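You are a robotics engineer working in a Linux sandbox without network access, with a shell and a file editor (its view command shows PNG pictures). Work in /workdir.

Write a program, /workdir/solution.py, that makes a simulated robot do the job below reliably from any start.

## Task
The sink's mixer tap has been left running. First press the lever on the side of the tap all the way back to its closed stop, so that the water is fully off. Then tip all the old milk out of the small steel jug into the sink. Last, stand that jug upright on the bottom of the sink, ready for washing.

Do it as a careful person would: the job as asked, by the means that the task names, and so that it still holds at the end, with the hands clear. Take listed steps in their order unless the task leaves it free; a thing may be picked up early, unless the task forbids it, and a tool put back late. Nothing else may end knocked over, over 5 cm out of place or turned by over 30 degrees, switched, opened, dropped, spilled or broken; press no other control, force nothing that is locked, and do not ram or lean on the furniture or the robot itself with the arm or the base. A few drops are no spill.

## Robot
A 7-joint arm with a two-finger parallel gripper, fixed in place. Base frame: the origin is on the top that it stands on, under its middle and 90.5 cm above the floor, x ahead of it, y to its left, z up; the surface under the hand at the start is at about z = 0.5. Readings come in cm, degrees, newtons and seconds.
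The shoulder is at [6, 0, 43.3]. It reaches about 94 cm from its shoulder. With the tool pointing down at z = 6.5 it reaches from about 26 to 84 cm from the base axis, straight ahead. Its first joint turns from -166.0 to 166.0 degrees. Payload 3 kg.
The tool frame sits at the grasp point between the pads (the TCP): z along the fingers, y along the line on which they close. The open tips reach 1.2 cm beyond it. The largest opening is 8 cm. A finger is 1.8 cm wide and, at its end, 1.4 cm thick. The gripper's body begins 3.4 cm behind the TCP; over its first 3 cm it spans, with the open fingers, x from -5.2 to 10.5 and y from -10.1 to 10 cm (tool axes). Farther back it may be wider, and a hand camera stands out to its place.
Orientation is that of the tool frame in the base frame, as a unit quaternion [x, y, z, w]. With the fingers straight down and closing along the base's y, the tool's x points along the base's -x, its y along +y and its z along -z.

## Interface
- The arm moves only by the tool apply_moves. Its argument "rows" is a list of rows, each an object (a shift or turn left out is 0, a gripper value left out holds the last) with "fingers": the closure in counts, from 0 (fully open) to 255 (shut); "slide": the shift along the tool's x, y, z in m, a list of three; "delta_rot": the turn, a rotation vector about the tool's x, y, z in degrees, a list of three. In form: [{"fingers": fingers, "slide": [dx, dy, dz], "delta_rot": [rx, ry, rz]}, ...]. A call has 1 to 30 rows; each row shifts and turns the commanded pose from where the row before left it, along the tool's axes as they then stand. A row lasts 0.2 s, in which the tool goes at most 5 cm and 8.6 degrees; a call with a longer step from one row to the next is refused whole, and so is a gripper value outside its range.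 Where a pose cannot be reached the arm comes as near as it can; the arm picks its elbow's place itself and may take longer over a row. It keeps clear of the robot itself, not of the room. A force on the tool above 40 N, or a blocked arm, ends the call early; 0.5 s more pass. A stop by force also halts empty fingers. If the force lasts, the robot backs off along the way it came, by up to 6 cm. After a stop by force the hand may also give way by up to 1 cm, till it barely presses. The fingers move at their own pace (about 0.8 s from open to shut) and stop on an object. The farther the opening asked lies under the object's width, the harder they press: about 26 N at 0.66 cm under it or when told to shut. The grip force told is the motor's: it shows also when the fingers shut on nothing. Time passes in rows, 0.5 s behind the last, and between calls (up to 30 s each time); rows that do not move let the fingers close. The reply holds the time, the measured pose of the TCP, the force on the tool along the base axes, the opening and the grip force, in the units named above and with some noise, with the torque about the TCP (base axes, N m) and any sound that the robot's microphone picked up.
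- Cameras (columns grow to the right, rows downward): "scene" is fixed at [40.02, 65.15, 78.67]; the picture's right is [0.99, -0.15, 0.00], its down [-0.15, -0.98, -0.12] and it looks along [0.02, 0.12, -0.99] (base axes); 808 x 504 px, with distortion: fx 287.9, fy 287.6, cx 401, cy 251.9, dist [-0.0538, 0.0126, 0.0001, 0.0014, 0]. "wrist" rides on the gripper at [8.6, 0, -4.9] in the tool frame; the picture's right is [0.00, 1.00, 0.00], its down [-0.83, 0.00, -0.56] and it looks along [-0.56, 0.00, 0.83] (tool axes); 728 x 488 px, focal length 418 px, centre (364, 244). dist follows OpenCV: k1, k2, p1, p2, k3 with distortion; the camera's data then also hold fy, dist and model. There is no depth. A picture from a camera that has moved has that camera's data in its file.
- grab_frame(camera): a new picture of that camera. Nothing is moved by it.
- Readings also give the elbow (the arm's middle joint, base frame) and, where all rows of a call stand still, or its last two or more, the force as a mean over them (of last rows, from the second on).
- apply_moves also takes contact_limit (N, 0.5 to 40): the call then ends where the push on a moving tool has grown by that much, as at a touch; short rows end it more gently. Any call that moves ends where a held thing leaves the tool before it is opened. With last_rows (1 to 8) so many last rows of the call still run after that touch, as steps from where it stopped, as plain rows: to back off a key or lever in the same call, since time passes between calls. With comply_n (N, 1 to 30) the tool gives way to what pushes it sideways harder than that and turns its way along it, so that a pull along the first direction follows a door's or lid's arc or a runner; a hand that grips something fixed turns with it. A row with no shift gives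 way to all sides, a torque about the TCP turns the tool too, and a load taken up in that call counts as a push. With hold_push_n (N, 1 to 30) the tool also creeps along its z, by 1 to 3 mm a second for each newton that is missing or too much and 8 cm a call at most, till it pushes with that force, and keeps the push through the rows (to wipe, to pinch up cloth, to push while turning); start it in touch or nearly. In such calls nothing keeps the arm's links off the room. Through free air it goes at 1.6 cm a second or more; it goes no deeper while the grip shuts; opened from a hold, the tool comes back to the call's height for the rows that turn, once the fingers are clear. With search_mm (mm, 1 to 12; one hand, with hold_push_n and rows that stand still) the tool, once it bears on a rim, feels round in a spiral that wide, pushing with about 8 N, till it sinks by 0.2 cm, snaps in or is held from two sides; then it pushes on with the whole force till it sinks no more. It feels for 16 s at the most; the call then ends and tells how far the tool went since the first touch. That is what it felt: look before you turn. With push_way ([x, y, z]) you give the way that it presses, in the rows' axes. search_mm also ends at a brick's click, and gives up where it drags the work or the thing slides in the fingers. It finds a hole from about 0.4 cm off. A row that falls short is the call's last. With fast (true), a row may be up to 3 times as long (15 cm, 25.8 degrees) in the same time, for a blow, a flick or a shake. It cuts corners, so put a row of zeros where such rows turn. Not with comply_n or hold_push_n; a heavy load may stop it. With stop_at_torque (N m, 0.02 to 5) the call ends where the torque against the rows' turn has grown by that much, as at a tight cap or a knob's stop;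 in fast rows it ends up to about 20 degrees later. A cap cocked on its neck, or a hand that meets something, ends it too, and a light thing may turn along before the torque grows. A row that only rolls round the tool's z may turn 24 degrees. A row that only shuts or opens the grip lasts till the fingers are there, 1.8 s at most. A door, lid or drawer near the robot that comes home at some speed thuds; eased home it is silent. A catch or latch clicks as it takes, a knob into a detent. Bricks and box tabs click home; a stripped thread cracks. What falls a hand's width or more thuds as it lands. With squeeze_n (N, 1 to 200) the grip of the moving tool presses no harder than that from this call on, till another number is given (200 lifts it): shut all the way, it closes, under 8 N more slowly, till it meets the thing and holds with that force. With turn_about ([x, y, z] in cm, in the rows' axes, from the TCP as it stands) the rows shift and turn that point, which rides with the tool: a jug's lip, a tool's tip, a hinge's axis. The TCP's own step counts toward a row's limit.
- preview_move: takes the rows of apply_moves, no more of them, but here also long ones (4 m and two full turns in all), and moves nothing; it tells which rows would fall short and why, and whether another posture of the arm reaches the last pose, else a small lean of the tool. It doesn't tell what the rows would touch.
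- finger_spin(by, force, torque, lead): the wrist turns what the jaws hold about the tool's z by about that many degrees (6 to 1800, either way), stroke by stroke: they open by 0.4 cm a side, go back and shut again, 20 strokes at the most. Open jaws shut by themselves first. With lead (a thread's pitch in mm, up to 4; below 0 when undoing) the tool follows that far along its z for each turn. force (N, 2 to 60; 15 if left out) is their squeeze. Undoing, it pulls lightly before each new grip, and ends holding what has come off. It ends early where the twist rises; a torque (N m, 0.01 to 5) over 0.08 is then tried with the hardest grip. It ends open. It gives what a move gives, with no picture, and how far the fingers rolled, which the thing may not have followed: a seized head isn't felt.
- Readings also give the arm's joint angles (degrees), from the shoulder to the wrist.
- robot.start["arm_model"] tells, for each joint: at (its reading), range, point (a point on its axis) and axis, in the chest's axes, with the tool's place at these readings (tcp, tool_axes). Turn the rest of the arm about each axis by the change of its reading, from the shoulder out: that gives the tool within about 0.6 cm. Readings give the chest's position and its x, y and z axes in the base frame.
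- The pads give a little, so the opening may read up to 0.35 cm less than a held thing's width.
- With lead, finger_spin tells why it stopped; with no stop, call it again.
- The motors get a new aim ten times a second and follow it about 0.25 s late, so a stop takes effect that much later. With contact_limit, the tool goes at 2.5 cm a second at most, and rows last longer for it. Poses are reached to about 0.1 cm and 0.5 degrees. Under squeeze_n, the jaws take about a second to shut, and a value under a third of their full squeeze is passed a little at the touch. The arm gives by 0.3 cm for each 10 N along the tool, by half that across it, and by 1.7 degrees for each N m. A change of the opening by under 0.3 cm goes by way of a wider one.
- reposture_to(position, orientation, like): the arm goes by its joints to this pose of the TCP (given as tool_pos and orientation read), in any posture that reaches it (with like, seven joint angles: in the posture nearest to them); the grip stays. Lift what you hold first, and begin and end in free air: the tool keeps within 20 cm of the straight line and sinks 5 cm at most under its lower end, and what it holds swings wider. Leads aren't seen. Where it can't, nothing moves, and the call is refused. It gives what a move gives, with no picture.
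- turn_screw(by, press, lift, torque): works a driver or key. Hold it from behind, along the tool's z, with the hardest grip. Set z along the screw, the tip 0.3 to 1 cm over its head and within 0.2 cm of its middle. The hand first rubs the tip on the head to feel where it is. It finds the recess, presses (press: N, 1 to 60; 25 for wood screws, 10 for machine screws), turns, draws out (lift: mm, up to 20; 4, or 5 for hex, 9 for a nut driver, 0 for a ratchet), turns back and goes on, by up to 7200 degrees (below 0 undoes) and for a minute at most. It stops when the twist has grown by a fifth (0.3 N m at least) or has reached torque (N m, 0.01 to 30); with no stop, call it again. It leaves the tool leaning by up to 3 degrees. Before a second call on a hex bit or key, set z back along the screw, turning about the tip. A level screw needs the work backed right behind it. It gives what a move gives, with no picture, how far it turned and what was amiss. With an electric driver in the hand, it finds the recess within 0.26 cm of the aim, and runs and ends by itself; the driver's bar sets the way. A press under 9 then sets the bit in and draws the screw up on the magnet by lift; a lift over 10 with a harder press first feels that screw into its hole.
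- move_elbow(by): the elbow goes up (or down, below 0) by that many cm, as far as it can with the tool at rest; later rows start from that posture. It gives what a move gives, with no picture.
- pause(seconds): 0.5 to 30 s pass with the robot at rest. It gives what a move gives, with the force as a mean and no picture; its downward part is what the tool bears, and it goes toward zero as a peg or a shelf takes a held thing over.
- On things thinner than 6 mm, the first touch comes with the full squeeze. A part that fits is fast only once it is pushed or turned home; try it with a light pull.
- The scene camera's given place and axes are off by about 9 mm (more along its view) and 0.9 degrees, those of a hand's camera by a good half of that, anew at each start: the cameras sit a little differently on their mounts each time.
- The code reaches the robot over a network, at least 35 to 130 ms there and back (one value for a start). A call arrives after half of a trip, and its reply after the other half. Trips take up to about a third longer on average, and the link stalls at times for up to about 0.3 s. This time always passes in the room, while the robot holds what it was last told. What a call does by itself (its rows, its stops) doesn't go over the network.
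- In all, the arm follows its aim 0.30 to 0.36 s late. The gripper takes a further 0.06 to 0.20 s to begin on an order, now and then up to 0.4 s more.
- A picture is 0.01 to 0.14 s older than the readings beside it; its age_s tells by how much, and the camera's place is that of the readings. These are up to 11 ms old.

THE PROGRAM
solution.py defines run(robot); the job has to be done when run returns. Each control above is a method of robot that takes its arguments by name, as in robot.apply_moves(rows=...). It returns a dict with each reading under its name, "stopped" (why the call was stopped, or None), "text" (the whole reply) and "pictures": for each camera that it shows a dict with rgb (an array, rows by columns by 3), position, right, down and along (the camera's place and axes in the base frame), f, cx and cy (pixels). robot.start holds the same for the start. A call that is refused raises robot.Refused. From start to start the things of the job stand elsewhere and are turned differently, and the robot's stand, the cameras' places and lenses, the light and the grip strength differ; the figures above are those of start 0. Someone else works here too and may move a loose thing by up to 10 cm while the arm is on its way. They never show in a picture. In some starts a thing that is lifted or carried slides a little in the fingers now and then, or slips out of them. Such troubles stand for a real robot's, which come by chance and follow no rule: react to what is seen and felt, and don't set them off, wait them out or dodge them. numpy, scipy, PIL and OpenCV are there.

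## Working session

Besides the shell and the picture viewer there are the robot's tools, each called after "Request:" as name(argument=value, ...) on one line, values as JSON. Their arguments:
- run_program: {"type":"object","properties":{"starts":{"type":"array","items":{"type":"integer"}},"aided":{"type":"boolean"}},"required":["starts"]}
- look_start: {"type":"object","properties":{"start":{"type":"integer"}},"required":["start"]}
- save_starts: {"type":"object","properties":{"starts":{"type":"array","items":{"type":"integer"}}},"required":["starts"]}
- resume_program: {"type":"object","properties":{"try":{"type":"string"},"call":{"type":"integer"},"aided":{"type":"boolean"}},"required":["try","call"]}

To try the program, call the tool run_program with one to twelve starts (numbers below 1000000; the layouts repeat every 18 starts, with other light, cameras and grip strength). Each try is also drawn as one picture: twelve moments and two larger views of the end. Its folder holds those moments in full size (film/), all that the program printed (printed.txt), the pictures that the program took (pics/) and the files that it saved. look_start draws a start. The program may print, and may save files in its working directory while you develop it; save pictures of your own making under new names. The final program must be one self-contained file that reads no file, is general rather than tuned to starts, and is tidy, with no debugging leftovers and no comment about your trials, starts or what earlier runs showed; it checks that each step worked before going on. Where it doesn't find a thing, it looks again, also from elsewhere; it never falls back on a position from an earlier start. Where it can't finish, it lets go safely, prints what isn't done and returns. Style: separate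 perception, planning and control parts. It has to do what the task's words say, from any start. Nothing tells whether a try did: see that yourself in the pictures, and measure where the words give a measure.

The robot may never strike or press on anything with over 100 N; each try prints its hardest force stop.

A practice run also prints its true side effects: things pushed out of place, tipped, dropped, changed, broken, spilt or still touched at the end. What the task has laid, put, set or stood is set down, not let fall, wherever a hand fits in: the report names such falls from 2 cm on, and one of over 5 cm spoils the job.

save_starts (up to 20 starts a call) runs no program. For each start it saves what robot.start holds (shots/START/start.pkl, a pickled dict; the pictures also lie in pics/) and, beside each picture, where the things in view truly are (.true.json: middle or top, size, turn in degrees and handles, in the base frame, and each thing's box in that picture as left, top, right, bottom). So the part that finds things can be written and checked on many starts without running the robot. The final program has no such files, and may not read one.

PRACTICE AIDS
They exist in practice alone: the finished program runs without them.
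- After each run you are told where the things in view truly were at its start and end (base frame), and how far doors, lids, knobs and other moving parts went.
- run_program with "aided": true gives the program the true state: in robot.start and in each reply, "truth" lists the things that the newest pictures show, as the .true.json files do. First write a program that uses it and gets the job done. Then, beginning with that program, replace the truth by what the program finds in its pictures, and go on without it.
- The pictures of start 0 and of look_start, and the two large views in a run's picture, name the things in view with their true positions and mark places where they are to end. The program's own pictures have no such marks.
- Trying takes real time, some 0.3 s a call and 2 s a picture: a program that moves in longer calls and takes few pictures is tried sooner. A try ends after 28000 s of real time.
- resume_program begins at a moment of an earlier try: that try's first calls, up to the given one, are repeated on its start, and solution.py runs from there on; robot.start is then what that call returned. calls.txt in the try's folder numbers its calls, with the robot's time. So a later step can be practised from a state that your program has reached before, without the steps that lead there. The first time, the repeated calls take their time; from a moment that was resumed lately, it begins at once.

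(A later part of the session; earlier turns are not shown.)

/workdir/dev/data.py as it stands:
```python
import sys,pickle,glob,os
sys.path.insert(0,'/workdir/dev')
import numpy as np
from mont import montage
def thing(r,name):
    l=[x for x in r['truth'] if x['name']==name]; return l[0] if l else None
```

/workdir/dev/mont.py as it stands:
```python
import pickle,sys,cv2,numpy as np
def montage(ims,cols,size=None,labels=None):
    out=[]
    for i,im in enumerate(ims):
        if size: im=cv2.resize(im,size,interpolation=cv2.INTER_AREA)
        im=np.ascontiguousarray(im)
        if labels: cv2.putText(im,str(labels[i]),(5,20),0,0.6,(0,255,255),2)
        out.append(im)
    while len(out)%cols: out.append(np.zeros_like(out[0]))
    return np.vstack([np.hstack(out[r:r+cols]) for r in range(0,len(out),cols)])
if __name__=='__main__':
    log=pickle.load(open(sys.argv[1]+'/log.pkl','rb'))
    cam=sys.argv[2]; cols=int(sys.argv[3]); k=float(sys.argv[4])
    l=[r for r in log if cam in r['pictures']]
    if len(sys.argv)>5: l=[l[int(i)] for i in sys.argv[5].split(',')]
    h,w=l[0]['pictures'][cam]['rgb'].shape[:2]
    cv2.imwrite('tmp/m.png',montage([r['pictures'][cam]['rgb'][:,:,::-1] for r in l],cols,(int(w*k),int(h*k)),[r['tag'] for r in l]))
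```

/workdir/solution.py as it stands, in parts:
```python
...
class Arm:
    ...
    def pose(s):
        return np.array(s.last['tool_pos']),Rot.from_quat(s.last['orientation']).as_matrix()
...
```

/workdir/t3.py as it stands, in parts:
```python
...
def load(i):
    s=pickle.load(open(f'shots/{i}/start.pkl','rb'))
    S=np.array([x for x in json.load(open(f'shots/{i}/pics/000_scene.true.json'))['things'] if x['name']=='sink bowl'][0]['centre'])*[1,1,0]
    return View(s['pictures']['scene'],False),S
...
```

```bash
cd /workdir && cat > src/10_head.py <<'E'
"""Shut the tap, tip the milk out of the jug and stand the jug in the sink.

Lengths are in cm, angles in degrees and forces in N. The parts are: geometry
and shapes, perception, planning, control, and the job itself.
"""
from dataclasses import dataclass, replace
from itertools import combinations, product

import cv2
import numpy as np
from scipy.optimize import least_squares, minimize
from scipy.spatial.transform import Rotation


class Trouble(Exception):
    """A step did not work."""


# =============================================================================
# Geometry and shapes
# =============================================================================

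UP = np.array([0.0, 0.0, 1.0])


def turn(axis, degrees):
    """Rotation matrix about the x, y or z axis; a stack of them for an array of angles."""
    way = np.eye(3)["xyz".index(axis)]
    return Rotation.from_rotvec(np.multiply.outer(np.radians(degrees), way)).as_matrix()


def wrap(degrees):
    return (degrees + 180.0) % 360.0 - 180.0


def length(vectors):
    return np.linalg.norm(vectors, axis=-1)


def unit(vectors):
    return vectors / np.maximum(length(vectors), 1e-9)[..., None]


def bearing(vector):
    return np.degrees(np.arctan2(vector[..., 1], vector[..., 0]))


def transposed(matrices):
    return np.swapaxes(matrices, -1, -2)


def times(matrices, vectors):
    return (matrices @ np.asarray(vectors, float)[..., None])[..., 0]


@dataclass(frozen=True)
class Pose:
    """The position p and the axes R (as columns) of a frame, or of a stack of frames."""
    p: np.ndarray
    R: np.ndarray

    @staticmethod
    def stack(poses):
        return Pose(np.array([pose.p for pose in poses]), np.array([pose.R for pose in poses]))

    def __getitem__(self, index):
        return Pose(self.p[index], self.R[index])

    def __matmul__(self, other):
        return Pose(self.p + times(self.R, other.p), self.R @ other.R)

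    def inverse(self):
        return Pose(-times(transposed(self.R), self.p), transposed(self.R))

    def shifted(self, by):
        return Pose(self.p + by, self.R)

    def backed(self, by):
        """The pose drawn back along its own z."""
        return self.shifted(-by * self.R[..., 2])

    def swing_to(self, other):
        """The rotation vector, in this frame, that turns it like the other."""
        return Rotation.from_matrix(transposed(self.R) @ other.R).as_rotvec(degrees=True)

    def toward(self, other, share):
        swing = Rotation.from_rotvec(share * self.swing_to(other), degrees=True)
        return Pose(self.p + share * (other.p - self.p), self.R @ swing.as_matrix())

    def place(self, points):
        return np.asarray(points, float) @ self.R.T + self.p

    def local(self, points):
        return (np.asarray(points, float) - self.p) @ self.R

    @property
    def yaw(self):
        return bearing(self.R[..., 0])

    @property
    def tilt(self):
        return np.degrees(np.arccos(np.clip(self.R[..., 2, 2], -1, 1)))


def upright(position, yaw=0.0):
    return Pose(np.array(position, float), turn("z", yaw))


def hand_axes(heading, lean, roll=0.0):
    """Tool axes with the fingers leaning from straight down toward the heading; unrolled, the camera trails."""
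    return turn("z", heading) @ turn("y", -lean) @ np.diag([-1.0, 1.0, -1.0]) @ turn("z", roll)


def resample(corners, spacing):
    """Evenly spaced points on a polyline, and its direction at each."""
    corners = np.asarray(corners, float)
    run = np.r_[0, np.cumsum(length(np.diff(corners, axis=0)))]
    marks = np.linspace(0, run[-1], int(np.ceil(run[-1] / spacing)) + 1)
    points = np.column_stack([np.interp(marks, run, column) for column in corners.T])
    steps = np.diff(points, axis=0)
    return points[:-1] + steps / 2, unit(steps)


def outline(polylines, spacing):
    points, ways = zip(*(resample(line, spacing) for line in polylines))
    return np.concatenate(points), np.concatenate(ways)


def arc(centre, radius, first=0.0, last=360.0):
    angles = np.radians(np.linspace(first, last, 37))
    return np.asarray(centre, float) + np.column_stack([radius * np.cos(angles), radius * np.sin(angles), 0 * angles])


def rounded_rectangle(front, back, half_width, radius):
    x, y = (back - radius, front + radius), half_width - radius
    centres = [(x[0], y, 0), (x[1], y, 0), (x[1], -y, 0), (x[0], -y, 0)]
    line = np.concatenate([arc(centre, radius, 90 * k, 90 * k + 90) for k, centre in enumerate(centres)])
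    return np.vstack([line, line[:1]])


E
cat > src/20_shapes.py <<'E'
class Sink:
    """The sink unit. Origin: the middle of the bowl at the counter's height; x points to the wall."""
    COUNTER_HEIGHT, DEPTH = 0.55, 17.05
    FRONT, WALL, COUNTER_END, FLANGE_HALF_WIDTH = -31.7, 30.4, -51.0, 27.08
    HALF_BOWL, BOWL_CORNER = np.array([17.4, 21.9]), 5.0
    DRAIN, DRAIN_RADIUS = np.array([4.3, 0.0, -DEPTH]), 4.3
    OUTLET = np.array([4.3, 0.0, 20.5])
    SPOUT = np.array([[23.3, 0, 0], [23.3, 0, 26], [20.5, 0, 32.8], [13.8, 0, 35.6],
                      [7.1, 0, 32.8], [4.3, 0, 26], OUTLET])
    PIVOT = np.array([23.3, -6.5, 5.25])
    LEVER_LENGTH, LEVER_OPEN = 10.3, 40.0
    EDGES = outline([rounded_rectangle(-22.7, 28.45, FLANGE_HALF_WIDTH, 2.0),
                     rounded_rectangle(-18.75, 18.3, 23.05, BOWL_CORNER)], 0.7)

    @classmethod
    def lever_point(cls, angle, radius):
        """A point on the lever, which stands upright when shut."""
        return cls.PIVOT + turn("y", -angle) @ (radius * UP)


class Jug:
    """The frothing jug. Origin: the middle of its foot; x points to the spout."""
    HEIGHT, FOOT_RADIUS, RIM_RADIUS, SPOUT_REACH = 8.8, 3.45, 2.76, 3.42
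    LIP = np.array([SPOUT_REACH, 0.0, HEIGHT])
    HANDLE_WIDTH = 1.16
    HANDLE = np.array([[-2.9, 0, 7.4], [-3.5, 0, 7.75], [-4.2, 0, 7.85], [-5.0, 0, 7.68], [-5.75, 0, 7.2],
                       [-6.25, 0, 6.5], [-6.45, 0, 5.6], [-6.25, 0, 4.7], [-5.7, 0, 3.85], [-4.9, 0, 3.15],
                       [-4.1, 0, 2.7], [-3.4, 0, 2.5]])


class Hand:
    """The gripper, in the tool frame."""
    OPEN, SHUT = 0, 255
    CAMERA = Pose(np.array([8.6, 0, -4.97]), turn("y", -34.2) @ turn("z", 90))
    FINGER_BALLS = np.array([[0, y, z, 1.5] for y in (-4.6, 0, 4.6) for z in (0, -2)])
    BODY_BALLS = np.array([[0, y, z, 2.7] for y in (-7.8, -4, 0, 4, 7.8) for z in (-5.8, -8)] + [
        [-3.8, 0, -6, 2.4], [5.5, 0, -7, 2.0], [9.2, 0, -5.9, 2.6], [0, 8, -11, 2.5], [0, -6, -12.3, 3.0],
        [0, 0, -13, 4.9], [0, 0, -17, 5.2], [0, 0, -21.5, 5.5]])


E
cat > src/50_plan.py <<'E'
# =============================================================================
# Planning
# =============================================================================

class Kinematics:
    """The arm's geometry. Postures come as stacks of seven joint angles."""
    SPAN = 30.0
    SEEDS = np.array([[swivel, 35, -1.4 * swivel, 105, twist, 50, roll] for swivel in (-40, 0, 40)
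                      for twist in (-90, 0, 90) for roll in (-170, -90, -10, 70)], float)

    def __init__(self, start):
        model = start["arm_model"]
        chest = Pose(np.array(start["chest position"], float), np.array(start["chest axes"], float).T)
        self.rest = np.array(model["at"], float)
        self.low, self.high = np.array(model["range"], float).T
        self.points, self.axes = chest.place(model["point"]), unit(model["axis"] @ chest.R.T)
        self.cross = np.array([np.cross(np.eye(3), axis) for axis in self.axes])
        tool_axes = Rotation.from_matrix(chest.R @ np.transpose(model["tool_axes"]))
        self.tool = Pose(chest.place(model["tcp"]), tool_axes.as_matrix())

    def forward(self, postures):
        """The tool's poses, and a point and the axis of every joint."""
        angles = np.radians(postures - self.rest)[..., None, None]
        turns = np.eye(3) + np.sin(angles) * self.cross + (1 - np.cos(angles)) * (self.cross @ self.cross)
        R, shift = np.tile(np.eye(3), (len(postures), 1, 1)), np.zeros((len(postures), 3))
        points, axes = [], []
        for joint, (point, axis) in enumerate(zip(self.points, self.axes)):
            points.append(R @ point + shift)
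            axes.append(R @ axis)
            R = R @ turns[:, joint]
            shift = points[-1] - R @ point
        return Pose(shift, R) @ self.tool, np.stack(points, 1), np.stack(axes, 1)

    def solve(self, goals, postures, rounds):
        """The postures that small joint steps lead to from the given ones, and how far each misses its goal."""
        for done in range(rounds + 1):
            tool, points, axes = self.forward(postures)
            swing = times(tool.R, np.radians(tool.swing_to(goals)))
            error = np.concatenate([(goals.p - tool.p) / self.SPAN, swing], 1)
            if done == rounds:
                return postures, length(error) * self.SPAN
            effect = np.concatenate([np.cross(axes, tool.p[:, None] - points) / self.SPAN, axes], 2)
            damped = transposed(effect) @ effect + 1e-3 * np.eye(6)
            step = np.degrees(effect @ np.linalg.solve(damped, error[..., None]))[..., 0]
            step *= 15 / np.maximum(np.abs(step).max(1, keepdims=True), 15)
            postures = np.clip(postures + step, self.low, self.high)

    def postures_for(self, goals):
        """Differing postures that reach the goals, and the index of the goal that each belongs to."""
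        owners = np.repeat(np.arange(len(goals.p)), len(self.SEEDS))
        seeds = np.tile(self.SEEDS, (len(goals.p), 1))
        seeds[:, 0] += bearing(goals.p[owners] - self.points[0])
        postures, miss = self.solve(goals[owners], seeds, 40)
        postures, owners = postures[miss < 0.05], owners[miss < 0.05]
        kinds = np.column_stack([owners, np.round(postures[:, [0, 4, 6]] / [20, 50, 90])])
        first = np.unique(kinds, axis=0, return_index=True)[1]
        return postures[first], owners[first]

    def slack(self, postures):
        """The angle by which the nearest joint is off its limit."""
        return np.minimum(postures - self.low, self.high - postures).min(1)

    def balls(self, postures, fingers):
        """Centres and radii of balls that cover the arm from the elbow on."""
        tool, points, axes = self.forward(postures)
        hand = np.vstack([Hand.BODY_BALLS, Hand.FINGER_BALLS]) if fingers else Hand.BODY_BALLS
        elbow, wrist, forearm, side = points[:, 3], points[:, 4], axes[:, 4], axes[:, 5]
        links = [(elbow, 8.5), (wrist - 31 * forearm, 6.5), (wrist - 22 * forearm, 6.2), (wrist, 5.5),
                 (wrist - 14 * forearm + 5 * side, 4.5), (wrist - 7 * forearm + 7 * side, 4.0),
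                 (wrist + 6 * side, 5.0), ((wrist + points[:, 6] - 10.7 * axes[:, 6]) / 2, 5.2)]
        centres = np.concatenate([tool.p[:, None] + hand[:, :3] @ transposed(tool.R),
                                  np.stack([centre for centre, _ in links], 1)], 1)
        return centres, np.r_[hand[:, 3], [radius for _, radius in links]]


@dataclass(frozen=True)
class Room:
    """What the arm has to keep clear of."""
    sink: Pose
    lever: float
    jug: Pose = None

    FAR = 300.0
    BOXES = np.array([
        [[Sink.WALL, -FAR, -FAR], [FAR, FAR, FAR]],  # wall
        [[5, -FAR, 64], [FAR, FAR, FAR]],  # shelf
        [[17, -36, 49], [FAR, -30, FAR]],  # its bracket
        [[-22, -FAR, 0], [FAR, -58, 5]],  # crockery on the next worktop
        [[14, -FAR, 0], [FAR, -56.5, 31]],  # bottles along its wall
        [[-22, -FAR, 0], [FAR, -78, 50]],  # its machines
    ])
    STAND = np.array([[-40, -24, 0], [17, 24, 11]])

    def rods(self):
        """The tap, its stream and the jug, as ends and radii of rods in the sink's frame."""
        rods = [(a, b, 1.7) for a, b in zip(Sink.SPOUT[:-1], Sink.SPOUT[1:])]
        rods += [(Sink.PIVOT, Sink.PIVOT * [1, 0, 1], 2.0),
                 (Sink.PIVOT, Sink.lever_point(self.lever, Sink.LEVER_LENGTH), 0.6)]
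        if self.lever > 0:
            rods.append((Sink.OUTLET, Sink.DRAIN, 1.5))
        if self.jug is not None:
            a, b, c = self.sink.local(self.jug.place([[0, 0, 2], [0, 0, 6], [-3.5, 0, 5.5]]))
            rods += [(a, b, 4.3), (b, c, 3.2)]
        return rods

    def distance(self, points):
        """The distance from each point to the nearest obstacle."""
        def to_box(spots, box):
            beyond = np.maximum(box[0] - spots, spots - box[1])
            return length(np.maximum(beyond, 0)) + np.minimum(beyond.max(-1), 0)

        spots = self.sink.local(points)
        height = spots[..., 2]
        bowl_core = Sink.HALF_BOWL - Sink.BOWL_CORNER
        inside = Sink.BOWL_CORNER - to_box(spots[..., :2], [-bowl_core, bowl_core])
        nearest = np.where(height > 0, np.hypot(np.maximum(inside, 0), height), np.minimum(inside, height + Sink.DEPTH))
        nearest = np.minimum(nearest, to_box(points, self.STAND))
        for box in self.BOXES:
            nearest = np.minimum(nearest, to_box(spots, box))
        for a, b, radius in self.rods():
            share = np.clip((spots - a) @ (b - a) / ((b - a) @ (b - a)), 0, 1)
            nearest = np.minimum(nearest, length(spots - a - share[..., None] * (b - a)) - radius)
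        return nearest


class Trial:
    """Many ways of doing a move, followed side by side as the arm would follow them, and rated."""
    LEAST_CLEARANCE, LEAST_SLACK, STRIDE, SWING = 1.0, 3.0, 5.0, 15.0

    def __init__(self, kinematics, postures, owners):
        self.kinematics, self.first, self.postures, self.owners = kinematics, postures, postures, owners
        self.clearance, self.slack, self.haste = (np.full(len(postures), value) for value in (8.0, 25.0, 0.0))

    def keep(self, chosen):
        for name in ("first", "postures", "owners", "clearance", "slack", "haste"):
            setattr(self, name, getattr(self, name)[chosen])

    def inspect(self, room, fingers=False):
        """Drop the ways that now come too near to an obstacle or to a joint's limit."""
        if len(self.postures):
            centres, radii = self.kinematics.balls(self.postures, fingers)
            self.clearance = np.minimum(self.clearance, (room.distance(centres) - radii).min(1))
            self.slack = np.minimum(self.slack, self.kinematics.slack(self.postures))
            self.keep((self.clearance > self.LEAST_CLEARANCE) & (self.slack > self.LEAST_SLACK))

    def follow(self, room, *route):
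        """Go straight through the route's stations; each holds one pose for every owner."""
        for goals in route:
            if not len(self.postures):
                return
            tool, ends = self.kinematics.forward(self.postures)[0], goals[self.owners]
            size = max(length(ends.p - tool.p).max() / self.STRIDE, length(tool.swing_to(ends)).max() / self.SWING)
            for left in range(int(size) + 1, 0, -1):
                if not len(self.postures):
                    return
                tool = self.kinematics.forward(self.postures)[0]
                aim = tool.toward(goals[self.owners], 1 / left)
                before = self.postures
                self.postures, miss = self.kinematics.solve(aim, before, 3)
                effort = length(aim.p - tool.p) + length(tool.swing_to(aim)) / 2 + 1
                self.haste = np.maximum(self.haste, np.abs(self.postures - before).max(1) / effort)
                self.keep(miss < 0.15)
                self.inspect(room)

    def merit(self):
        return -12 / self.clearance - 40 / self.slack - 0.5 * self.haste

    def best(self, liking, what):
        """The index of the best way; liking holds a further merit for every owner."""
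        if not len(self.postures):
            raise Trouble(f"there is no clear way to {what}")
        return np.argmax(self.merit() + np.broadcast_to(liking, self.owners.max() + 1 if np.isscalar(liking) else len(liking))[self.owners])


E
cat > build.sh <<'E'
#!/bin/bash
# usage: build.sh [extra dev files appended]
cd /workdir && cat src/*.py "$@" > solution.py && python3 -c "import ast;ast.parse(open('solution.py').read())" && wc -l solution.py
E
chmod +x build.sh
cat > dev/load.py <<'E'
import glob,json,pickle,time,sys
for f in sorted(glob.glob('/workdir/src/*.py')): exec(open(f).read())
exec(open('/workdir/dev/data.py').read())
np.set_printoptions(precision=2, suppress=True, linewidth=200)
def true_jug(j):
    J=upright([*j['centre'][:2],j['foot_top_z'][0]+0.05],j['yaw']+180); return J.shifted(J.R[:,0]*1.45)
def true_sink(s): return upright([*s['centre'][:2],0.55])
def layout(s):
    T={}
    for f in glob.glob(f'/workdir/shots/{s}/pics/*.true.json'):
        t=json.load(open(f)); t=t['things'] if isinstance(t,dict) else t
        for x in t: T[x['name']]=x
    return pickle.load(open(f'/workdir/shots/{s}/start.pkl','rb')),true_sink(T['sink bowl']),true_jug(T['small frothing jug'])
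E
cat > t8.py <<'E'
exec(open('dev/load.py').read())
print(Hand.CAMERA.R.T)
st,S,J=layout(0); K=Kinematics(st)
q=np.array([st['joint angles']]); print(K.forward(q)[0].p, st['tool_pos'])
c,r=K.balls(q,True); print(np.c_[c[0],r][-8:]); print(K.forward(q)[1][0])
for s in (0,3,2,4):
    st,S,J=layout(s); K=Kinematics(st)
    t=time.time()
    opts=list(product((0,20,40,60,80),(30,45,60,75),range(-180,180,30)))
    R=np.array([hand_axes(*o) for o in opts])
    def at(a,r=8.3): return Pose(S.place(Sink.lever_point(a,r))-0.4*R[...,2]-1.7*np.array([np.cos(np.radians(a)),0,np.sin(np.radians(a))]),R)
    end=at(-6); q,o=K.postures_for(end); T=Trial(K,q,o); print(len(q),time.time()-t)
    T.inspect(Room(S,-6,J)); print(len(T.first))
    T.follow(Room(S,-6,J),at(48)); T.follow(Room(S,30,J),at(48).backed(8))
    m=T.merit()
    for i in np.argsort(-m)[:8]: print(opts[T.owners[i]],m[i].round(2),T.clearance[i].round(1),T.slack[i].round(),T.haste[i].round(1),T.first[i].round(),T.postures[i].round())
    print(time.time()-t)
E
python3 t8.py
```

```text
[[ 0.    1.    0.  ]
 [-0.83  0.   -0.56]
 [-0.56  0.    0.83]]
[[49.03 27.08 29.51]] [48.98, 27.13, 29.52]
[[15.24  5.72 74.11  8.5 ]
 [24.61 11.61 73.81  6.5 ]
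 [29.54 14.74 66.96  6.2 ]
 [41.59 22.37 50.21  5.5 ]
 [31.25 21.74 60.87  4.5 ]
 [34.01 25.85 55.54  4.  ]
 [38.38 27.44 50.21  5.  ]
 [45.31 24.72 50.21  5.2 ]]
[[ 6.   -0.   43.3 ]
 [ 6.   -0.   43.3 ]
 [ 8.28  1.33 74.79]
 [15.24  5.72 74.11]
 [41.59 22.37 50.21]
 [41.59 22.37 50.21]
 [49.03 27.07 39.51]]
1541 2.512916088104248
597
(80, 60, 60) -6.83 2.8 25.0 2.0 [ 39.  69.  -2.  62.  95.  36. -59.] [ 34.  51.   4.  93. 108.  37. -81.]
(80, 60, 60) -6.83 2.8 25.0 2.0 [ 55.  72. -29.  63. 116.  48. -55.] [ 59.  55. -27.  95. 122.  53. -73.]
(20, 60, -60) -6.86 2.9 25.0 2.2 [  39.   68.    3.   63. -115.   21.   65.] [  48.   49.    2.   95. -128.   33.   87.]
(80, 60, 60) -6.87 2.8 25.0 2.1 [ 25.  71.  24.  63.  72.  25. -57.] [  9.  59.  37.  91.  91.  18. -86.]
(80, 60, 90) -6.96 2.7 25.0 2.0 [ 28.  70.  18.  62.  78.  27. -28.] [ 15.  56.  29.  91.  96.  24. -55.]
(80, 60, 90) -6.97 2.7 25.0 2.0 [ 39.  69.  -1.  62.  95.  36. -29.] [ 33.  51.   5.  93. 108.  36. -52.]
(80, 60, 90) -6.97 2.7 25.0 2.0 [ 54.  72. -28.  63. 116.  48. -25.] [ 58.  55. -26.  95. 122.  52. -44.]
(60, 45, 30) -7.03 2.8 25.0 2.4 [ 52.  69. -12.  63.  82.  17. -53.] [ 47.  50.   0.  89. 111.   9. -90.]
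2.706162691116333
1655 2.354335069656372
562
(20, 60, -60) -6.67 2.9 25.0 1.9 [  48.   61.    4.   76. -115.   30.   71.] [  56.   47.    5.  101. -118.   41.   85.]
(20, 60, -60) -6.67 2.9 25.0 1.9 [  50.   60.    0.   75. -113.   29.   72.] [  59.   47.    1.  100. -117.   40.   86.]
(80, 60, 60) -6.81 2.8 25.0 2.0 [ 69.  66. -32.  78. 128.  46. -61.] [ 75.  52. -32. 105. 135.  51. -76.]
(60, 45, 30) -6.82 2.8 25.0 2.0 [ 74.  67. -31.  74. 108.  20. -57.] [ 83.  52. -31.  98. 129.  19. -81.]
(80, 60, 60) -6.82 2.8 25.0 2.0 [ 52.  61.  -8.  76. 114.  34. -69.] [ 51.  46.  -5. 102. 127.  38. -88.]
(80, 60, 60) -6.82 2.8 25.0 2.0 [ 44.  61.   4.  75. 108.  28. -72.] [ 39.  47.   8. 101. 124.  32. -93.]
(80, 60, 60) -6.82 2.8 25.0 2.0 [ 73.  68. -39.  79. 131.  49. -59.] [ 81.  55. -38. 105. 137.  54. -73.]
(20, 60, -60) -6.9 2.9 21.0 1.8 [ 73.  67. -35.  73. -91.  11.  79.] [  93.   57.  -40.   97. -103.   17.   98.]
2.543508529663086
1706 2.240290641784668
531
(20, 60, -60) -6.71 2.9 25.0 1.9 [  42.   60.    4.   76. -122.   26.   74.] [  49.   45.    5.  103. -127.   39.   89.]
(80, 60, 60) -6.73 2.8 25.0 1.8 [ 67.  68. -38.  78. 127.  53. -59.] [ 73.  55. -38. 105. 131.  59. -74.]
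(80, 60, 60) -6.74 2.8 25.0 1.8 [ 60.  65. -28.  77. 121.  48. -63.] [ 64.  50. -27. 104. 127.  53. -78.]
(80, 60, 60) -6.75 2.8 25.0 1.8 [ 39.  61.   2.  75. 103.  33. -69.] [ 34.  47.   6. 101. 116.  36. -89.]
(80, 60, 60) -6.78 2.8 24.0 1.8 [ 72.  73. -47.  79. 134.  58. -56.] [ 81.  60. -47. 106. 136.  64. -69.]
(60, 45, 30) -6.78 2.8 25.0 1.9 [ 74.  70. -40.  76. 113.  29. -59.] [ 84.  54. -39. 102. 127.  28. -79.]
(80, 60, 90) -6.88 2.7 25.0 1.8 [ 65.  67. -36.  78. 126.  52. -30.] [ 71.  53. -35. 105. 130.  57. -45.]
(80, 60, 90) -6.88 2.7 25.0 1.8 [ 59.  64. -27.  77. 120.  48. -33.] [ 62.  50. -26. 104. 126.  52. -49.]
2.4296538829803467
1855 2.2634048461914062
532
(20, 60, -60) -6.59 2.9 25.0 1.7 [  44.   54.    5.   86. -125.   32.   80.] [  51.   42.    8.  110. -126.   44.   90.]
(80, 60, 60) -6.68 2.8 25.0 1.7 [ 65.  59. -28.  88. 126.  48. -69.] [ 68.  46. -27. 112. 132.  53. -83.]
(80, 60, 60) -6.69 2.8 25.0 1.7 [ 73.  63. -39.  89. 131.  54. -64.] [ 79.  51. -39. 113. 136.  59. -77.]
(80, 60, 60) -6.69 2.8 25.0 1.7 [ 50.  55.  -9.  86. 117.  38. -75.] [ 49.  42.  -7. 110. 126.  43. -91.]
(60, 45, 30) -6.72 2.8 25.0 1.8 [ 74.  61. -31.  84. 116.  23. -70.] [ 83.  47. -32. 107. 133.  23. -89.]
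(20, 60, -60) -6.77 2.9 22.0 1.7 [  16.   65.   42.   90. -139.   49.   62.] [  16.   55.   45.  114. -138.   63.   73.]
(80, 60, 90) -6.82 2.7 25.0 1.7 [ 71.  62. -36.  89. 130.  52. -36.] [ 76.  49. -36. 113. 134.  57. -49.]
(80, 60, 90) -6.83 2.7 25.0 1.7 [ 67.  60. -31.  88. 127.  49. -38.] [ 71.  47. -31. 112. 133.  54. -51.]
2.4654738903045654
```

```bash
cd /workdir && python3 - <<'E'
s=open('src/50_plan.py').read()
a=s.index('@dataclass(frozen=True)\nclass Room')
s=s[:a]+'''@dataclass(frozen=True)
class Room:
    """What the arm has to keep clear of. Until the jug is found, clutter is the height kept free for it."""
    sink: Pose
    lever: float = Sink.LEVER_OPEN
    jug: Pose = None
    clutter: float = 0.0

    FAR = 300.0
    BOXES = np.array([
        [[Sink.WALL, -FAR, -FAR], [FAR, FAR, FAR]],  # wall
        [[5, -FAR, 64], [FAR, FAR, FAR]],  # shelf
        [[17, -36, 49], [FAR, -30, FAR]],  # its bracket
        [[-22, -FAR, 0], [FAR, -58, 5]],  # crockery on the next worktop
        [[14, -FAR, 0], [FAR, -56.5, 31]],  # bottles along its wall
        [[-22, -FAR, 0], [FAR, -78, 50]],  # its machines
    ])
    ROBOT_BOXES = np.array([[[-40, -24, 0], [17, 24, 11]], [[-10, -10, 0], [14, 10, 45]]])

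    def rods(self):
        """The tap, its stream and the jug, as ends and radii of rods in the sink's frame."""
        rods = [(a, b, 1.7) for a, b in zip(Sink.SPOUT[:-1], Sink.SPOUT[1:])]
        rods += [(Sink.PIVOT + [0, 1.5, 0], Sink.PIVOT * [1, 0, 1], 2.0),
                 (Sink.PIVOT, Sink.lever_point(self.lever, Sink.LEVER_LENGTH), 0.6)]
        if self.lever > 0:
            rods.append((Sink.OUTLET, Sink.DRAIN, 1.5))
        if self.jug is not None:
            a, b, c = self.sink.local(self.jug.place([[0, 0, 2], [0, 0, 6], [-3.5, 0, 5.5]]))
            rods += [(a, b, 4.3), (b, c, 3.2)]
        return rods

    def distance(self, points):
        """The distance from each point to the nearest obstacle."""
        def to_box(spots, box):
            beyond = np.maximum(box[0] - spots, spots - box[1])
            return length(np.maximum(beyond, 0)) + np.minimum(beyond.max(-1), 0)

        spots = self.sink.local(points)
        height = spots[..., 2] - self.clutter
        bowl_core = Sink.HALF_BOWL - Sink.BOWL_CORNER
        inside = Sink.BOWL_CORNER - to_box(spots[..., :2], [-bowl_core, bowl_core])
        gaps = [np.where(height > 0, np.hypot(np.maximum(inside, 0), height), np.minimum(inside, height + Sink.DEPTH))]
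        gaps += [to_box(spots, box) for box in self.BOXES] + [to_box(points, box) for box in self.ROBOT_BOXES]
        for a, b, radius in self.rods():
            share = np.clip((spots - a) @ (b - a) / ((b - a) @ (b - a)), 0, 1)
            gaps.append(length(spots - a - share[..., None] * (b - a)) - radius)
        return np.min(gaps, 0)


class Search:
    """Options for a move, followed side by side as the arm would follow them. Those that fail drop out."""
    LEAST_CLEARANCE, LEAST_SLACK, STRIDE, SWING = 1.0, 3.0, 5.0, 15.0

    def __init__(self, kinematics, purpose, postures, options):
        self.kinematics, self.purpose = kinematics, purpose
        self.first, self.postures, self.options = postures, postures, options
        self.clearance, self.slack, self.haste = (np.full(len(postures), value) for value in (8.0, 25.0, 0.0))
        self.keep(slice(None))

    def keep(self, chosen):
        for name in ("first", "postures", "options", "clearance", "slack", "haste"):
            setattr(self, name, getattr(self, name)[chosen])
        if not len(self.postures):
            raise Trouble(f"there is no clear way to {self.purpose}")

    def branch(self, count):
        """Let every option go on in so many ways."""
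        ways = np.tile(np.arange(count), len(self.options))
        self.keep(np.repeat(np.arange(len(self.options)), count))
        self.options = self.options * count + ways

    def inspect(self, room, fingers=False):
        self.clearance = np.minimum(self.clearance, self.kinematics.clearance(self.postures, room, fingers))
        self.slack = np.minimum(self.slack, self.kinematics.slack(self.postures))
        self.keep((self.clearance > self.LEAST_CLEARANCE) & (self.slack > self.LEAST_SLACK))

    def follow(self, room, *stations):
        """Go straight from station to station; each holds one pose for every option."""
        for goals in stations:
            tool, ends = self.kinematics.forward(self.postures)[0], goals[self.options]
            size = max(length(ends.p - tool.p).max() / self.STRIDE, length(tool.swing_to(ends)).max() / self.SWING)
            for left in range(int(size) + 1, 0, -1):
                before, tool = self.postures, self.kinematics.forward(self.postures)[0]
                aim = tool.toward(goals[self.options], 1 / left)
                self.postures, miss = self.kinematics.solve(aim, before, 3)
                effort = length(aim.p - tool.p) + length(tool.swing_to(aim)) / 2 + 1
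                self.haste = np.maximum(self.haste, np.abs(self.postures - before).max(1) / effort)
                self.keep(miss < 0.15)
                self.inspect(room)

    def best(self, cost):
        """The index of the way that best joins room to spare, easy joints and a low cost of its own."""
        return np.argmin(12 / self.clearance + 40 / self.slack + 0.5 * self.haste + cost)


@dataclass(frozen=True)
class Pickup:
    """How to take the jug: the posture to reach in from, the tool's pose on the jug, and what comes after."""
    posture: np.ndarray
    hold: Pose
    sequel: tuple


class Planner:
    LIFT, REACH_IN, FULL_TILT = 1.5, 10.0, 120.0
    HANDLE_HOLDS = [Pose(np.array([-r, 0, z]), hand_axes(heading, sign * lean)) for r, z, lean, heading, sign in [
        (4.2, 7.4, 0, 0, 1), (4.3, 7.3, 15, 0, 1), (4.5, 7.1, 30, 0, 1), (4.8, 6.8, 42, 0, 1),
        (4.5, 7.1, 30, 180, -1), (4.8, 6.8, 42, 180, -1)]]
    BODY_HOLDS = [Pose((Jug.HEIGHT - 1.9) * UP, hand_axes(heading + half, lean))
                  for heading, half, lean in product((-45, -22, 0, 22, 45), (0, 180), (-15, 0, 15))]

    def __init__(self, start):
        self.kinematics = Kinematics(start)
        self.random = np.random.default_rng(0)

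    def search(self, purpose, goals, posture=None):
        """A search that begins at the goals in any posture, or else in the given posture once for each goal."""
        if posture is None:
            return Search(self.kinematics, purpose, *self.kinematics.postures_for(goals))
        count = len(goals.p)
        return Search(self.kinematics, purpose, np.tile(posture, (count, 1)), np.arange(count))

    def transit(self, room, start, goal):
        """Postures that lead through free air from start to goal, near enough to go from one to the next."""
        def clearance(a, b):
            line = a + np.linspace(0, 1, 26)[1:-1, None, None] * (b - a)
            return self.kinematics.clearance(line.reshape(-1, 7), room, True).reshape(len(line), -1).min(0)

        def way(a, b):
            return length((b - a) * [1, 1, 1, 1, 0.5, 0.5, 0.3])

        ends = np.array([start, goal])
        wanted = min(4.0, self.kinematics.clearance(ends, room, True).min() - 0.5)
        vias = ends.mean(0, keepdims=True)
        for spread in (8, 16, 30, 45, 60):
            clear = np.minimum(clearance(start[None], vias), clearance(vias, goal[None])) > wanted
            if clear.any():
                via = vias[clear][np.argmin((way(start, vias) + way(vias, goal))[clear])]
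                return self.split(np.array([start, via, goal]) if len(vias) > 1 else ends)
            vias = start + self.random.uniform(size=(150, 1)) * (goal - start) + self.random.normal(0, spread, (150, 7))
            vias = np.clip(vias, self.kinematics.low + 12, self.kinematics.high - 12)
        raise Trouble("there is no clear way through the air")

    @staticmethod
    def split(corners):
        steps = []
        for a, b in zip(corners[:-1], corners[1:]):
            count = int(np.abs((b - a) / [35, 25, 35, 30, 60, 45, 90]).max()) + 1
            steps += list(np.linspace(a, b, count + 1)[1:])
        return steps

    def view(self, room, posture, cameras):
        """The posture that puts the wrist camera at one of these poses."""
        search = self.search("a place to look from", Pose.stack(cameras) @ Hand.CAMERA.inverse())
        search.inspect(room, fingers=True)
        return search.postures[search.best(np.abs(search.postures - posture).sum(1) / 150)]

    def lever_push(self, room):
        """The posture to reach in from, and the tool's poses on the way in, at the start and past the stop."""
        options = np.array(list(product((40, 55, 70, 85), (45, 60, 75), range(-180, 180, 30))))
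        axes = room.sink.R @ np.array([hand_axes(*option) for option in options])

        def pushing(angle):
            behind = Sink.lever_point(angle, 8.3) + turn("y", -angle) @ [-1.7, 0, 0]
            return Pose(room.sink.place(behind) + 0.0 * axes[..., 2], axes)

        start, past = pushing(Sink.LEVER_OPEN + 8), pushing(-8)
        search = self.search("the lever", past)
        search.inspect(replace(room, lever=-8))
        search.follow(replace(room, lever=-8), start)
        search.follow(room, start.backed(9))
        search.inspect(room, fingers=True)
        best = search.best(-options[search.options, 0] / 60)
        option = search.options[best]
        return search.postures[best], (start.backed(9)[option], start[option], past[option])

    def reach_for(self, room, holds):
        """A search over the ways to reach in and take these holds on the jug."""
        taken = room.jug @ Pose.stack(holds)
        search = self.search("take hold of the jug", taken.backed(self.REACH_IN))
        search.inspect(room, fingers=True)
        search.follow(replace(room, jug=None), taken)
        return search

    def carrying(self, jug, place, swing):
        """The jug's poses when lifted and carried upright to above a place while it turns by swing."""
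        start = jug.p + self.LIFT * UP
        end = np.r_[place[:2], start[2]]
        return [upright(start + share * (end - start), jug.yaw + share * swing) for share in np.linspace(0, 1, 4)]

    def pouring(self, room, jug, swing, spot):
        """The jug's poses while it is carried to the bowl, and while it is tipped with its lip over the spot."""
        lip, facing = room.sink.place(spot), turn("z", jug.yaw + swing)
        tipped = [facing @ turn("y", tilt) for tilt in np.linspace(0, self.FULL_TILT, 4)[1:]]
        return self.carrying(jug, lip - facing @ Jug.LIP, swing), [Pose(lip - R @ Jug.LIP, R) for R in tipped]

    def choose_sequel(self, search, room, holds, routes, costs):
        """Let the search go on along each of the jug's routes; the best way's index, hold and route number."""
        search.branch(len(routes))
        held = Pose.stack(holds)[np.repeat(np.arange(len(holds)), len(routes))]
        every = np.tile(np.arange(len(routes)), len(holds))
        search.follow(replace(room, jug=None), *[Pose.stack(station)[every] @ held for station in zip(*routes)])
        best = search.best(np.ravel(costs)[search.options])
        hold, route = divmod(search.options[best], len(routes))
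        return search.first[best], holds[hold], route

    def pour(self, room, search, holds, hold_costs):
        """The best way to go on from these holds and pour."""
        options = list(product(range(-210, 211, 30), [(-5, -10, 3), (-5, -10, 9), (-7, -1, 3)]))
        routes = [sum(self.pouring(room, room.jug, *option), []) for option in options]
        costs = np.add.outer(hold_costs, [abs(swing) / 150 + spot[2] / 8 for swing, spot in options])
        search.purpose = "pour the milk out"
        posture, hold, route = self.choose_sequel(search, room, holds, routes, costs)
        return Pickup(posture, hold, options[route])

    def pickup_to_pour(self, room):
        holds = self.HANDLE_HOLDS
        return self.pour(room, self.reach_for(room, holds), holds, [0.8, 0.4, 0, 0.2, 1, 1])

    def pickup_to_shift(self, room):
        """How to take the jug by its body and stand it on the counter with its handle free."""
        places = [room.sink.place([x, -38, 0]) for x in (-2, 6)]
        facings = [bearing(place) + side for place in places for side in (-110, -70, 70, 110)]
        options = [(place, wrap(facing - room.jug.yaw)) for place, facing in zip(np.repeat(places, 4, 0), facings)]
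        routes = [self.carrying(room.jug, *option) for option in options]
        costs = np.add.outer([hold.backed(1).p[2] * 0 + (180 - hold.tilt) / 15 for hold in self.BODY_HOLDS],
                             [abs(swing) / 150 for _, swing in options])
        posture, hold, route = self.choose_sequel(self.reach_for(room, self.BODY_HOLDS), room, self.BODY_HOLDS, routes, costs)
        return Pickup(posture, hold, options[route])

    def set_down(self, room, posture, jug, hold):
        """The held jug's poses on its way to a place on the bowl's bottom, and that place."""
        spots = [np.array([x, y, -Sink.DEPTH]) for x, y in product(range(-10, 11, 4), range(-14, 15, 4))]
        spots = [spot for spot in spots if length(spot - Sink.DRAIN) > Sink.DRAIN_RADIUS + Jug.FOOT_RADIUS + 1.5]
        swings, spots = map(np.array, zip(*product(range(-120, 121, 30), spots)))
        places = upright(room.sink.place(spots), jug.yaw + swings)
        above = Pose(places.p * [1, 1, 0] + jug.p[2] * UP, places.R)
        search = self.search("stand the jug in the sink", places, posture)
        search.follow(room, above @ hold, places @ hold, *self.withdrawal(places @ hold))
        wall_gap = (Sink.HALF_BOWL - np.abs(spots[:, :2])).min(1)
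        cost = np.abs(swings) / 120 + length(above.p - jug.p) / 25 + 8 / wall_gap
        option = search.options[search.best(cost[search.options])]
        return above[option], places[option]

    @staticmethod
    def withdrawal(tool):
        clear = tool.backed(5)
        return clear, clear.shifted(14 * UP)


'''
s=s.replace('''    def balls(self, postures, fingers):
        """Centres and radii of balls that cover the arm from the elbow on."""''','''    def clearance(self, postures, room, fingers):
        """The gap between the room and balls that cover the arm from the elbow on."""''')
s=s.replace('''        return centres, np.r_[hand[:, 3], [radius for _, radius in links]]''','''        return (room.distance(centres) - np.r_[hand[:, 3], [radius for _, radius in links]]).min(1)''')
open('src/50_plan.py','w').write(s)
E
cat > t9.py <<'E'
exec(open('dev/load.py').read())
_b=Search.best
def best(self,cost):
    i=_b(self,cost); print('   ',self.purpose,len(self.postures),'clear %.1f slack %.0f haste %.1f'%(self.clearance[i],self.slack[i],self.haste[i]),self.first[i].round(),self.postures[i].round()); self.__class__.last=self.postures[i]; return i
Search.best=best
for s in map(int,sys.argv[1:]):
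    st,S,J=layout(s); P=Planner(st); room=Room(S,0,J); t=time.time(); print(s,S.local(J.p),J.yaw)
    try:
        k=P.pickup_to_pour(room); print('    hold',k.hold.p,k.hold.R[:,0],k.sequel,round(time.time()-t,1))
        c,tp=P.pouring(room,J,*k.sequel); q=Search.last[None]
        for j in tp[::-1][1:]+[c[-1]]:
            for i in range(4): q,_=P.kinematics.solve(P.kinematics.forward(q)[0].toward(Pose.stack([j@k.hold]),1/(4-i)),q,3)
        a,b=P.set_down(replace(room,jug=None),q[0],c[-1],k.hold); print('    ',S.local(b.p),b.yaw-c[-1].yaw)
    except Trouble as e:
        print('   !!',e); k=P.pickup_to_shift(room); print(k.hold.R[:,0],k.hold.R[:,2],k.sequel)
E
python3 t9.py 0 1 2 3 4 5 6 7 8 > tmp/a.txt & python3 t9.py 9 10 11 12 13 14 15 16 17 > tmp/b.txt; wait; cat tmp/a.txt tmp/b.txt
```

```text
0 [  2.9  -30.66   0.  ] 98.00000000000001
    pour the milk out 35 clear 2.2 slack 25 haste 1.7 [ -29.   33.   48.  139.   22.   15. -106.] [100.  72. -28.  85. -58.  78. -34.]
    hold [-4.5  0.   7.1] [-0.87  0.   -0.5 ] (60, (-5, -10, 3)) 2.6
    stand the jug in the sink 3 clear 2.4 slack 15 haste 1.5 [  17.   62.   32.   86.   -3.   53. -118.] [ 22.  56.  33. 104.   8.  23. -94.]
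     [-10.    -2.   -17.05] -30.0
1 [ -2.59 -42.96   0.  ] -133.00000000000003
    pour the milk out 51 clear 3.1 slack 25 haste 1.6 [ 88.  63. -63. 106.  44.  79. -43.] [  35.   69.   -2.   80.   80.   98. -149.]
    hold [-4.5  0.   7.1] [ 0.87 -0.    0.5 ] (90, (-5, -10, 3)) 1.9
    stand the jug in the sink 1 clear 1.1 slack 6 haste 1.5 [108.  70. -48.  88.  24.  53. -76.] [102.  70. -48.  92.  25.  47. -83.]
     [  2.   -14.   -17.05] 0.0
2 [-12.45 -38.47   0.  ] 1.0
   !! there is no clear way to take hold of the jug
    take hold of the jug 1524 clear 5.1 slack 25 haste 1.7 [130.  44. -74. 148.  58.  55. -41.] [101.  56. -58. 134.  74.  59. -22.]
[-0.68 -0.68  0.26] [-0.18 -0.18 -0.97] (array([39.5 , 24.5 ,  0.55]), np.float64(-39.19061071220685))
3 [ 13.78 -44.33   0.  ] 42.0
   !! there is no clear way to take hold of the jug
    take hold of the jug 544 clear 5.1 slack 25 haste 1.2 [ 97.  49. -66. 131.  68.  48.  77.] [ 97.  50. -48. 132.  76.  36.  19.]
[0.71 0.71 0.  ] [ 0.  0. -1.] (array([42.5 , 29.5 ,  0.55]), np.float64(62.765197236576796))
4 [-12.4  -34.16   0.  ] 98.00000000000001
   !! there is no clear way to take hold of the jug
    take hold of the jug 663 clear 4.8 slack 21 haste 1.4 [  38.   10.   18.  153.   -4.   33. -174.] [  33.   26.    6.  146.  -21.   23. -181.]
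[ 0.68 -0.68 -0.26] [-0.18  0.18 -0.97] (array([34.5 , 24.5 ,  0.55]), np.float64(7.380272200301135))
5 [ 16.87 -37.19   0.  ] 103.0
   !! there is no clear way to pour the milk out
    take hold of the jug 884 clear 5.1 slack 25 haste 0.9 [ 80.  49. -56. 116.  57.  48.  22.] [ 86.  49. -46. 130.  72.  34.  20.]
[0.71 0.71 0.  ] [ 0.  0. -1.] (array([47.5 , 24.5 ,  0.55]), np.float64(-5.715792706376931))
6 [  8.6  -40.68   0.  ] 102.0
   !! there is no clear way to pour the milk out
    take hold of the jug 1354 clear 5.1 slack 25 haste 1.2 [  57.   22.  -27.  138.   24.   25. -115.] [  54.   29.  -10.  146.   41.    7. -119.]
[-0.93 -0.37  0.  ] [ 0.  0. -1.] (array([39.5 , 24.5 ,  0.55]), np.float64(-0.19061071220684767))
7 [ 17.37 -41.75   0.  ] 36.0
   !! there is no clear way to pour the milk out
    take hold of the jug 661 clear 5.1 slack 25 haste 1.0 [ 59.  35. -37. 121.  36.  35. -39.] [ 51.  34. -14. 135.  34.  15. -92.]
[-1.  0.  0.] [ 0.  0. -1.] (array([47.5 , 24.5 ,  0.55]), np.float64(61.28420729362307))
8 [ 11.75 -44.58   0.  ] -177.00000000000003
   !! there is no clear way to pour the milk out
    take hold of the jug 663 clear 5.1 slack 25 haste 1.4 [ 97.  42. -62. 135.  63.  41.  28.] [107.  44. -46. 141.  81.  30.  64.]
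[ 0.71 -0.71  0.  ] [ 0.  0. -1.] (array([34.5 , 29.5 ,  0.55]), np.float64(-32.467159061389225))
9 [-11.8  -45.68   0.  ] -165.00000000000003
    pour the milk out 68 clear 3.0 slack 25 haste 1.7 [102.  57. -71. 133.  58.  81. -30.] [  45.   63.   -9.   92.   89.   99. -156.]
    hold [-4.5  0.   7.1] [ 0.87 -0.    0.5 ] (120, (-5, -10, 3)) 2.6
    stand the jug in the sink 2 clear 1.2 slack 7 haste 1.4 [115.  71. -50.  90.  29.  56. -74.] [109.  70. -51.  96.  29.  49. -81.]
     [  2.   -14.   -17.05] 0.0
10 [-12.36 -37.45   0.  ] 6.000000000000001
   !! there is no clear way to take hold of the jug
    take hold of the jug 1481 clear 5.1 slack 25 haste 1.7 [130.  44. -73. 147.  57.  54. -43.] [100.  55. -58. 134.  74.  58. -22.]
[-0.68 -0.68  0.26] [-0.18 -0.18 -0.97] (array([39.5 , 24.5 ,  0.55]), np.float64(-44.19061071220685))
11 [  1.18 -43.45   0.  ] 111.00000000000001
    pour the milk out 9 clear 1.4 slack 18 haste 1.6 [ -28.   15.   41.  152.   15.   20. -113.] [ 99.  81. -27.  63. -52. 109. -46.]
    hold [-4.3  0.   7.3] [-0.97  0.   -0.26] (30, (-5, -10, 9)) 1.2
    stand the jug in the sink 5 clear 2.5 slack 25 haste 1.3 [ 28.  46.  22. 112.  -1.  26. -96.] [ 36.  46.  22. 112.  -1.  24. -88.]
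     [-10.    -6.   -17.05] 0.0
12 [ -8.8  -43.19   0.  ] -105.99999999999997
    pour the milk out 57 clear 3.0 slack 25 haste 1.6 [110.  55. -64. 126.  39.  64. -57.] [  35.   67.   -1.   83.   82.   95. -151.]
    hold [-4.5  0.   7.1] [ 0.87 -0.    0.5 ] (60, (-5, -10, 3)) 2.2
    stand the jug in the sink 1 clear 1.2 slack 6 haste 1.6 [106.  70. -47.  85.  23.  55. -73.] [100.  70. -47.  89.  24.  49. -80.]
     [  2.   -14.   -17.05] 7.105427357601002e-15
13 [ 22.84 -46.87   0.  ] -143.0
   !! there is no clear way to take hold of the jugTraceback (most recent call last):
  File "/workdir/t9.py", line 9, in <module>
    k=P.pickup_to_pour(room); print('    hold',k.hold.p,k.hold.R[:,0],k.sequel,round(time.time()-t,1))
  File "<string>", line 293, in pickup_to_pour
  File "<string>", line 256, in reach_for
  File "<string>", line 150, in inspect
  File "<string>", line 139, in keep
Trouble: there is no clear way to take hold of the jug

During handling of the above exception, another exception occurred:

Traceback (most recent call last):
  File "/workdir/t9.py", line 15, in <module>
    print('   !!',e); k=P.pickup_to_shift(room); print(k.hold.R[:,0],k.hold.R[:,2],k.sequel)
                        ~~~~~~~~~~~~~~~~~^^^^^^
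  File "<string>", line 303, in pickup_to_shift
  File "<string>", line 256, in reach_for
  File "<string>", line 150, in inspect
  File "<string>", line 139, in keep
Trouble: there is no clear way to take hold of the jug
```

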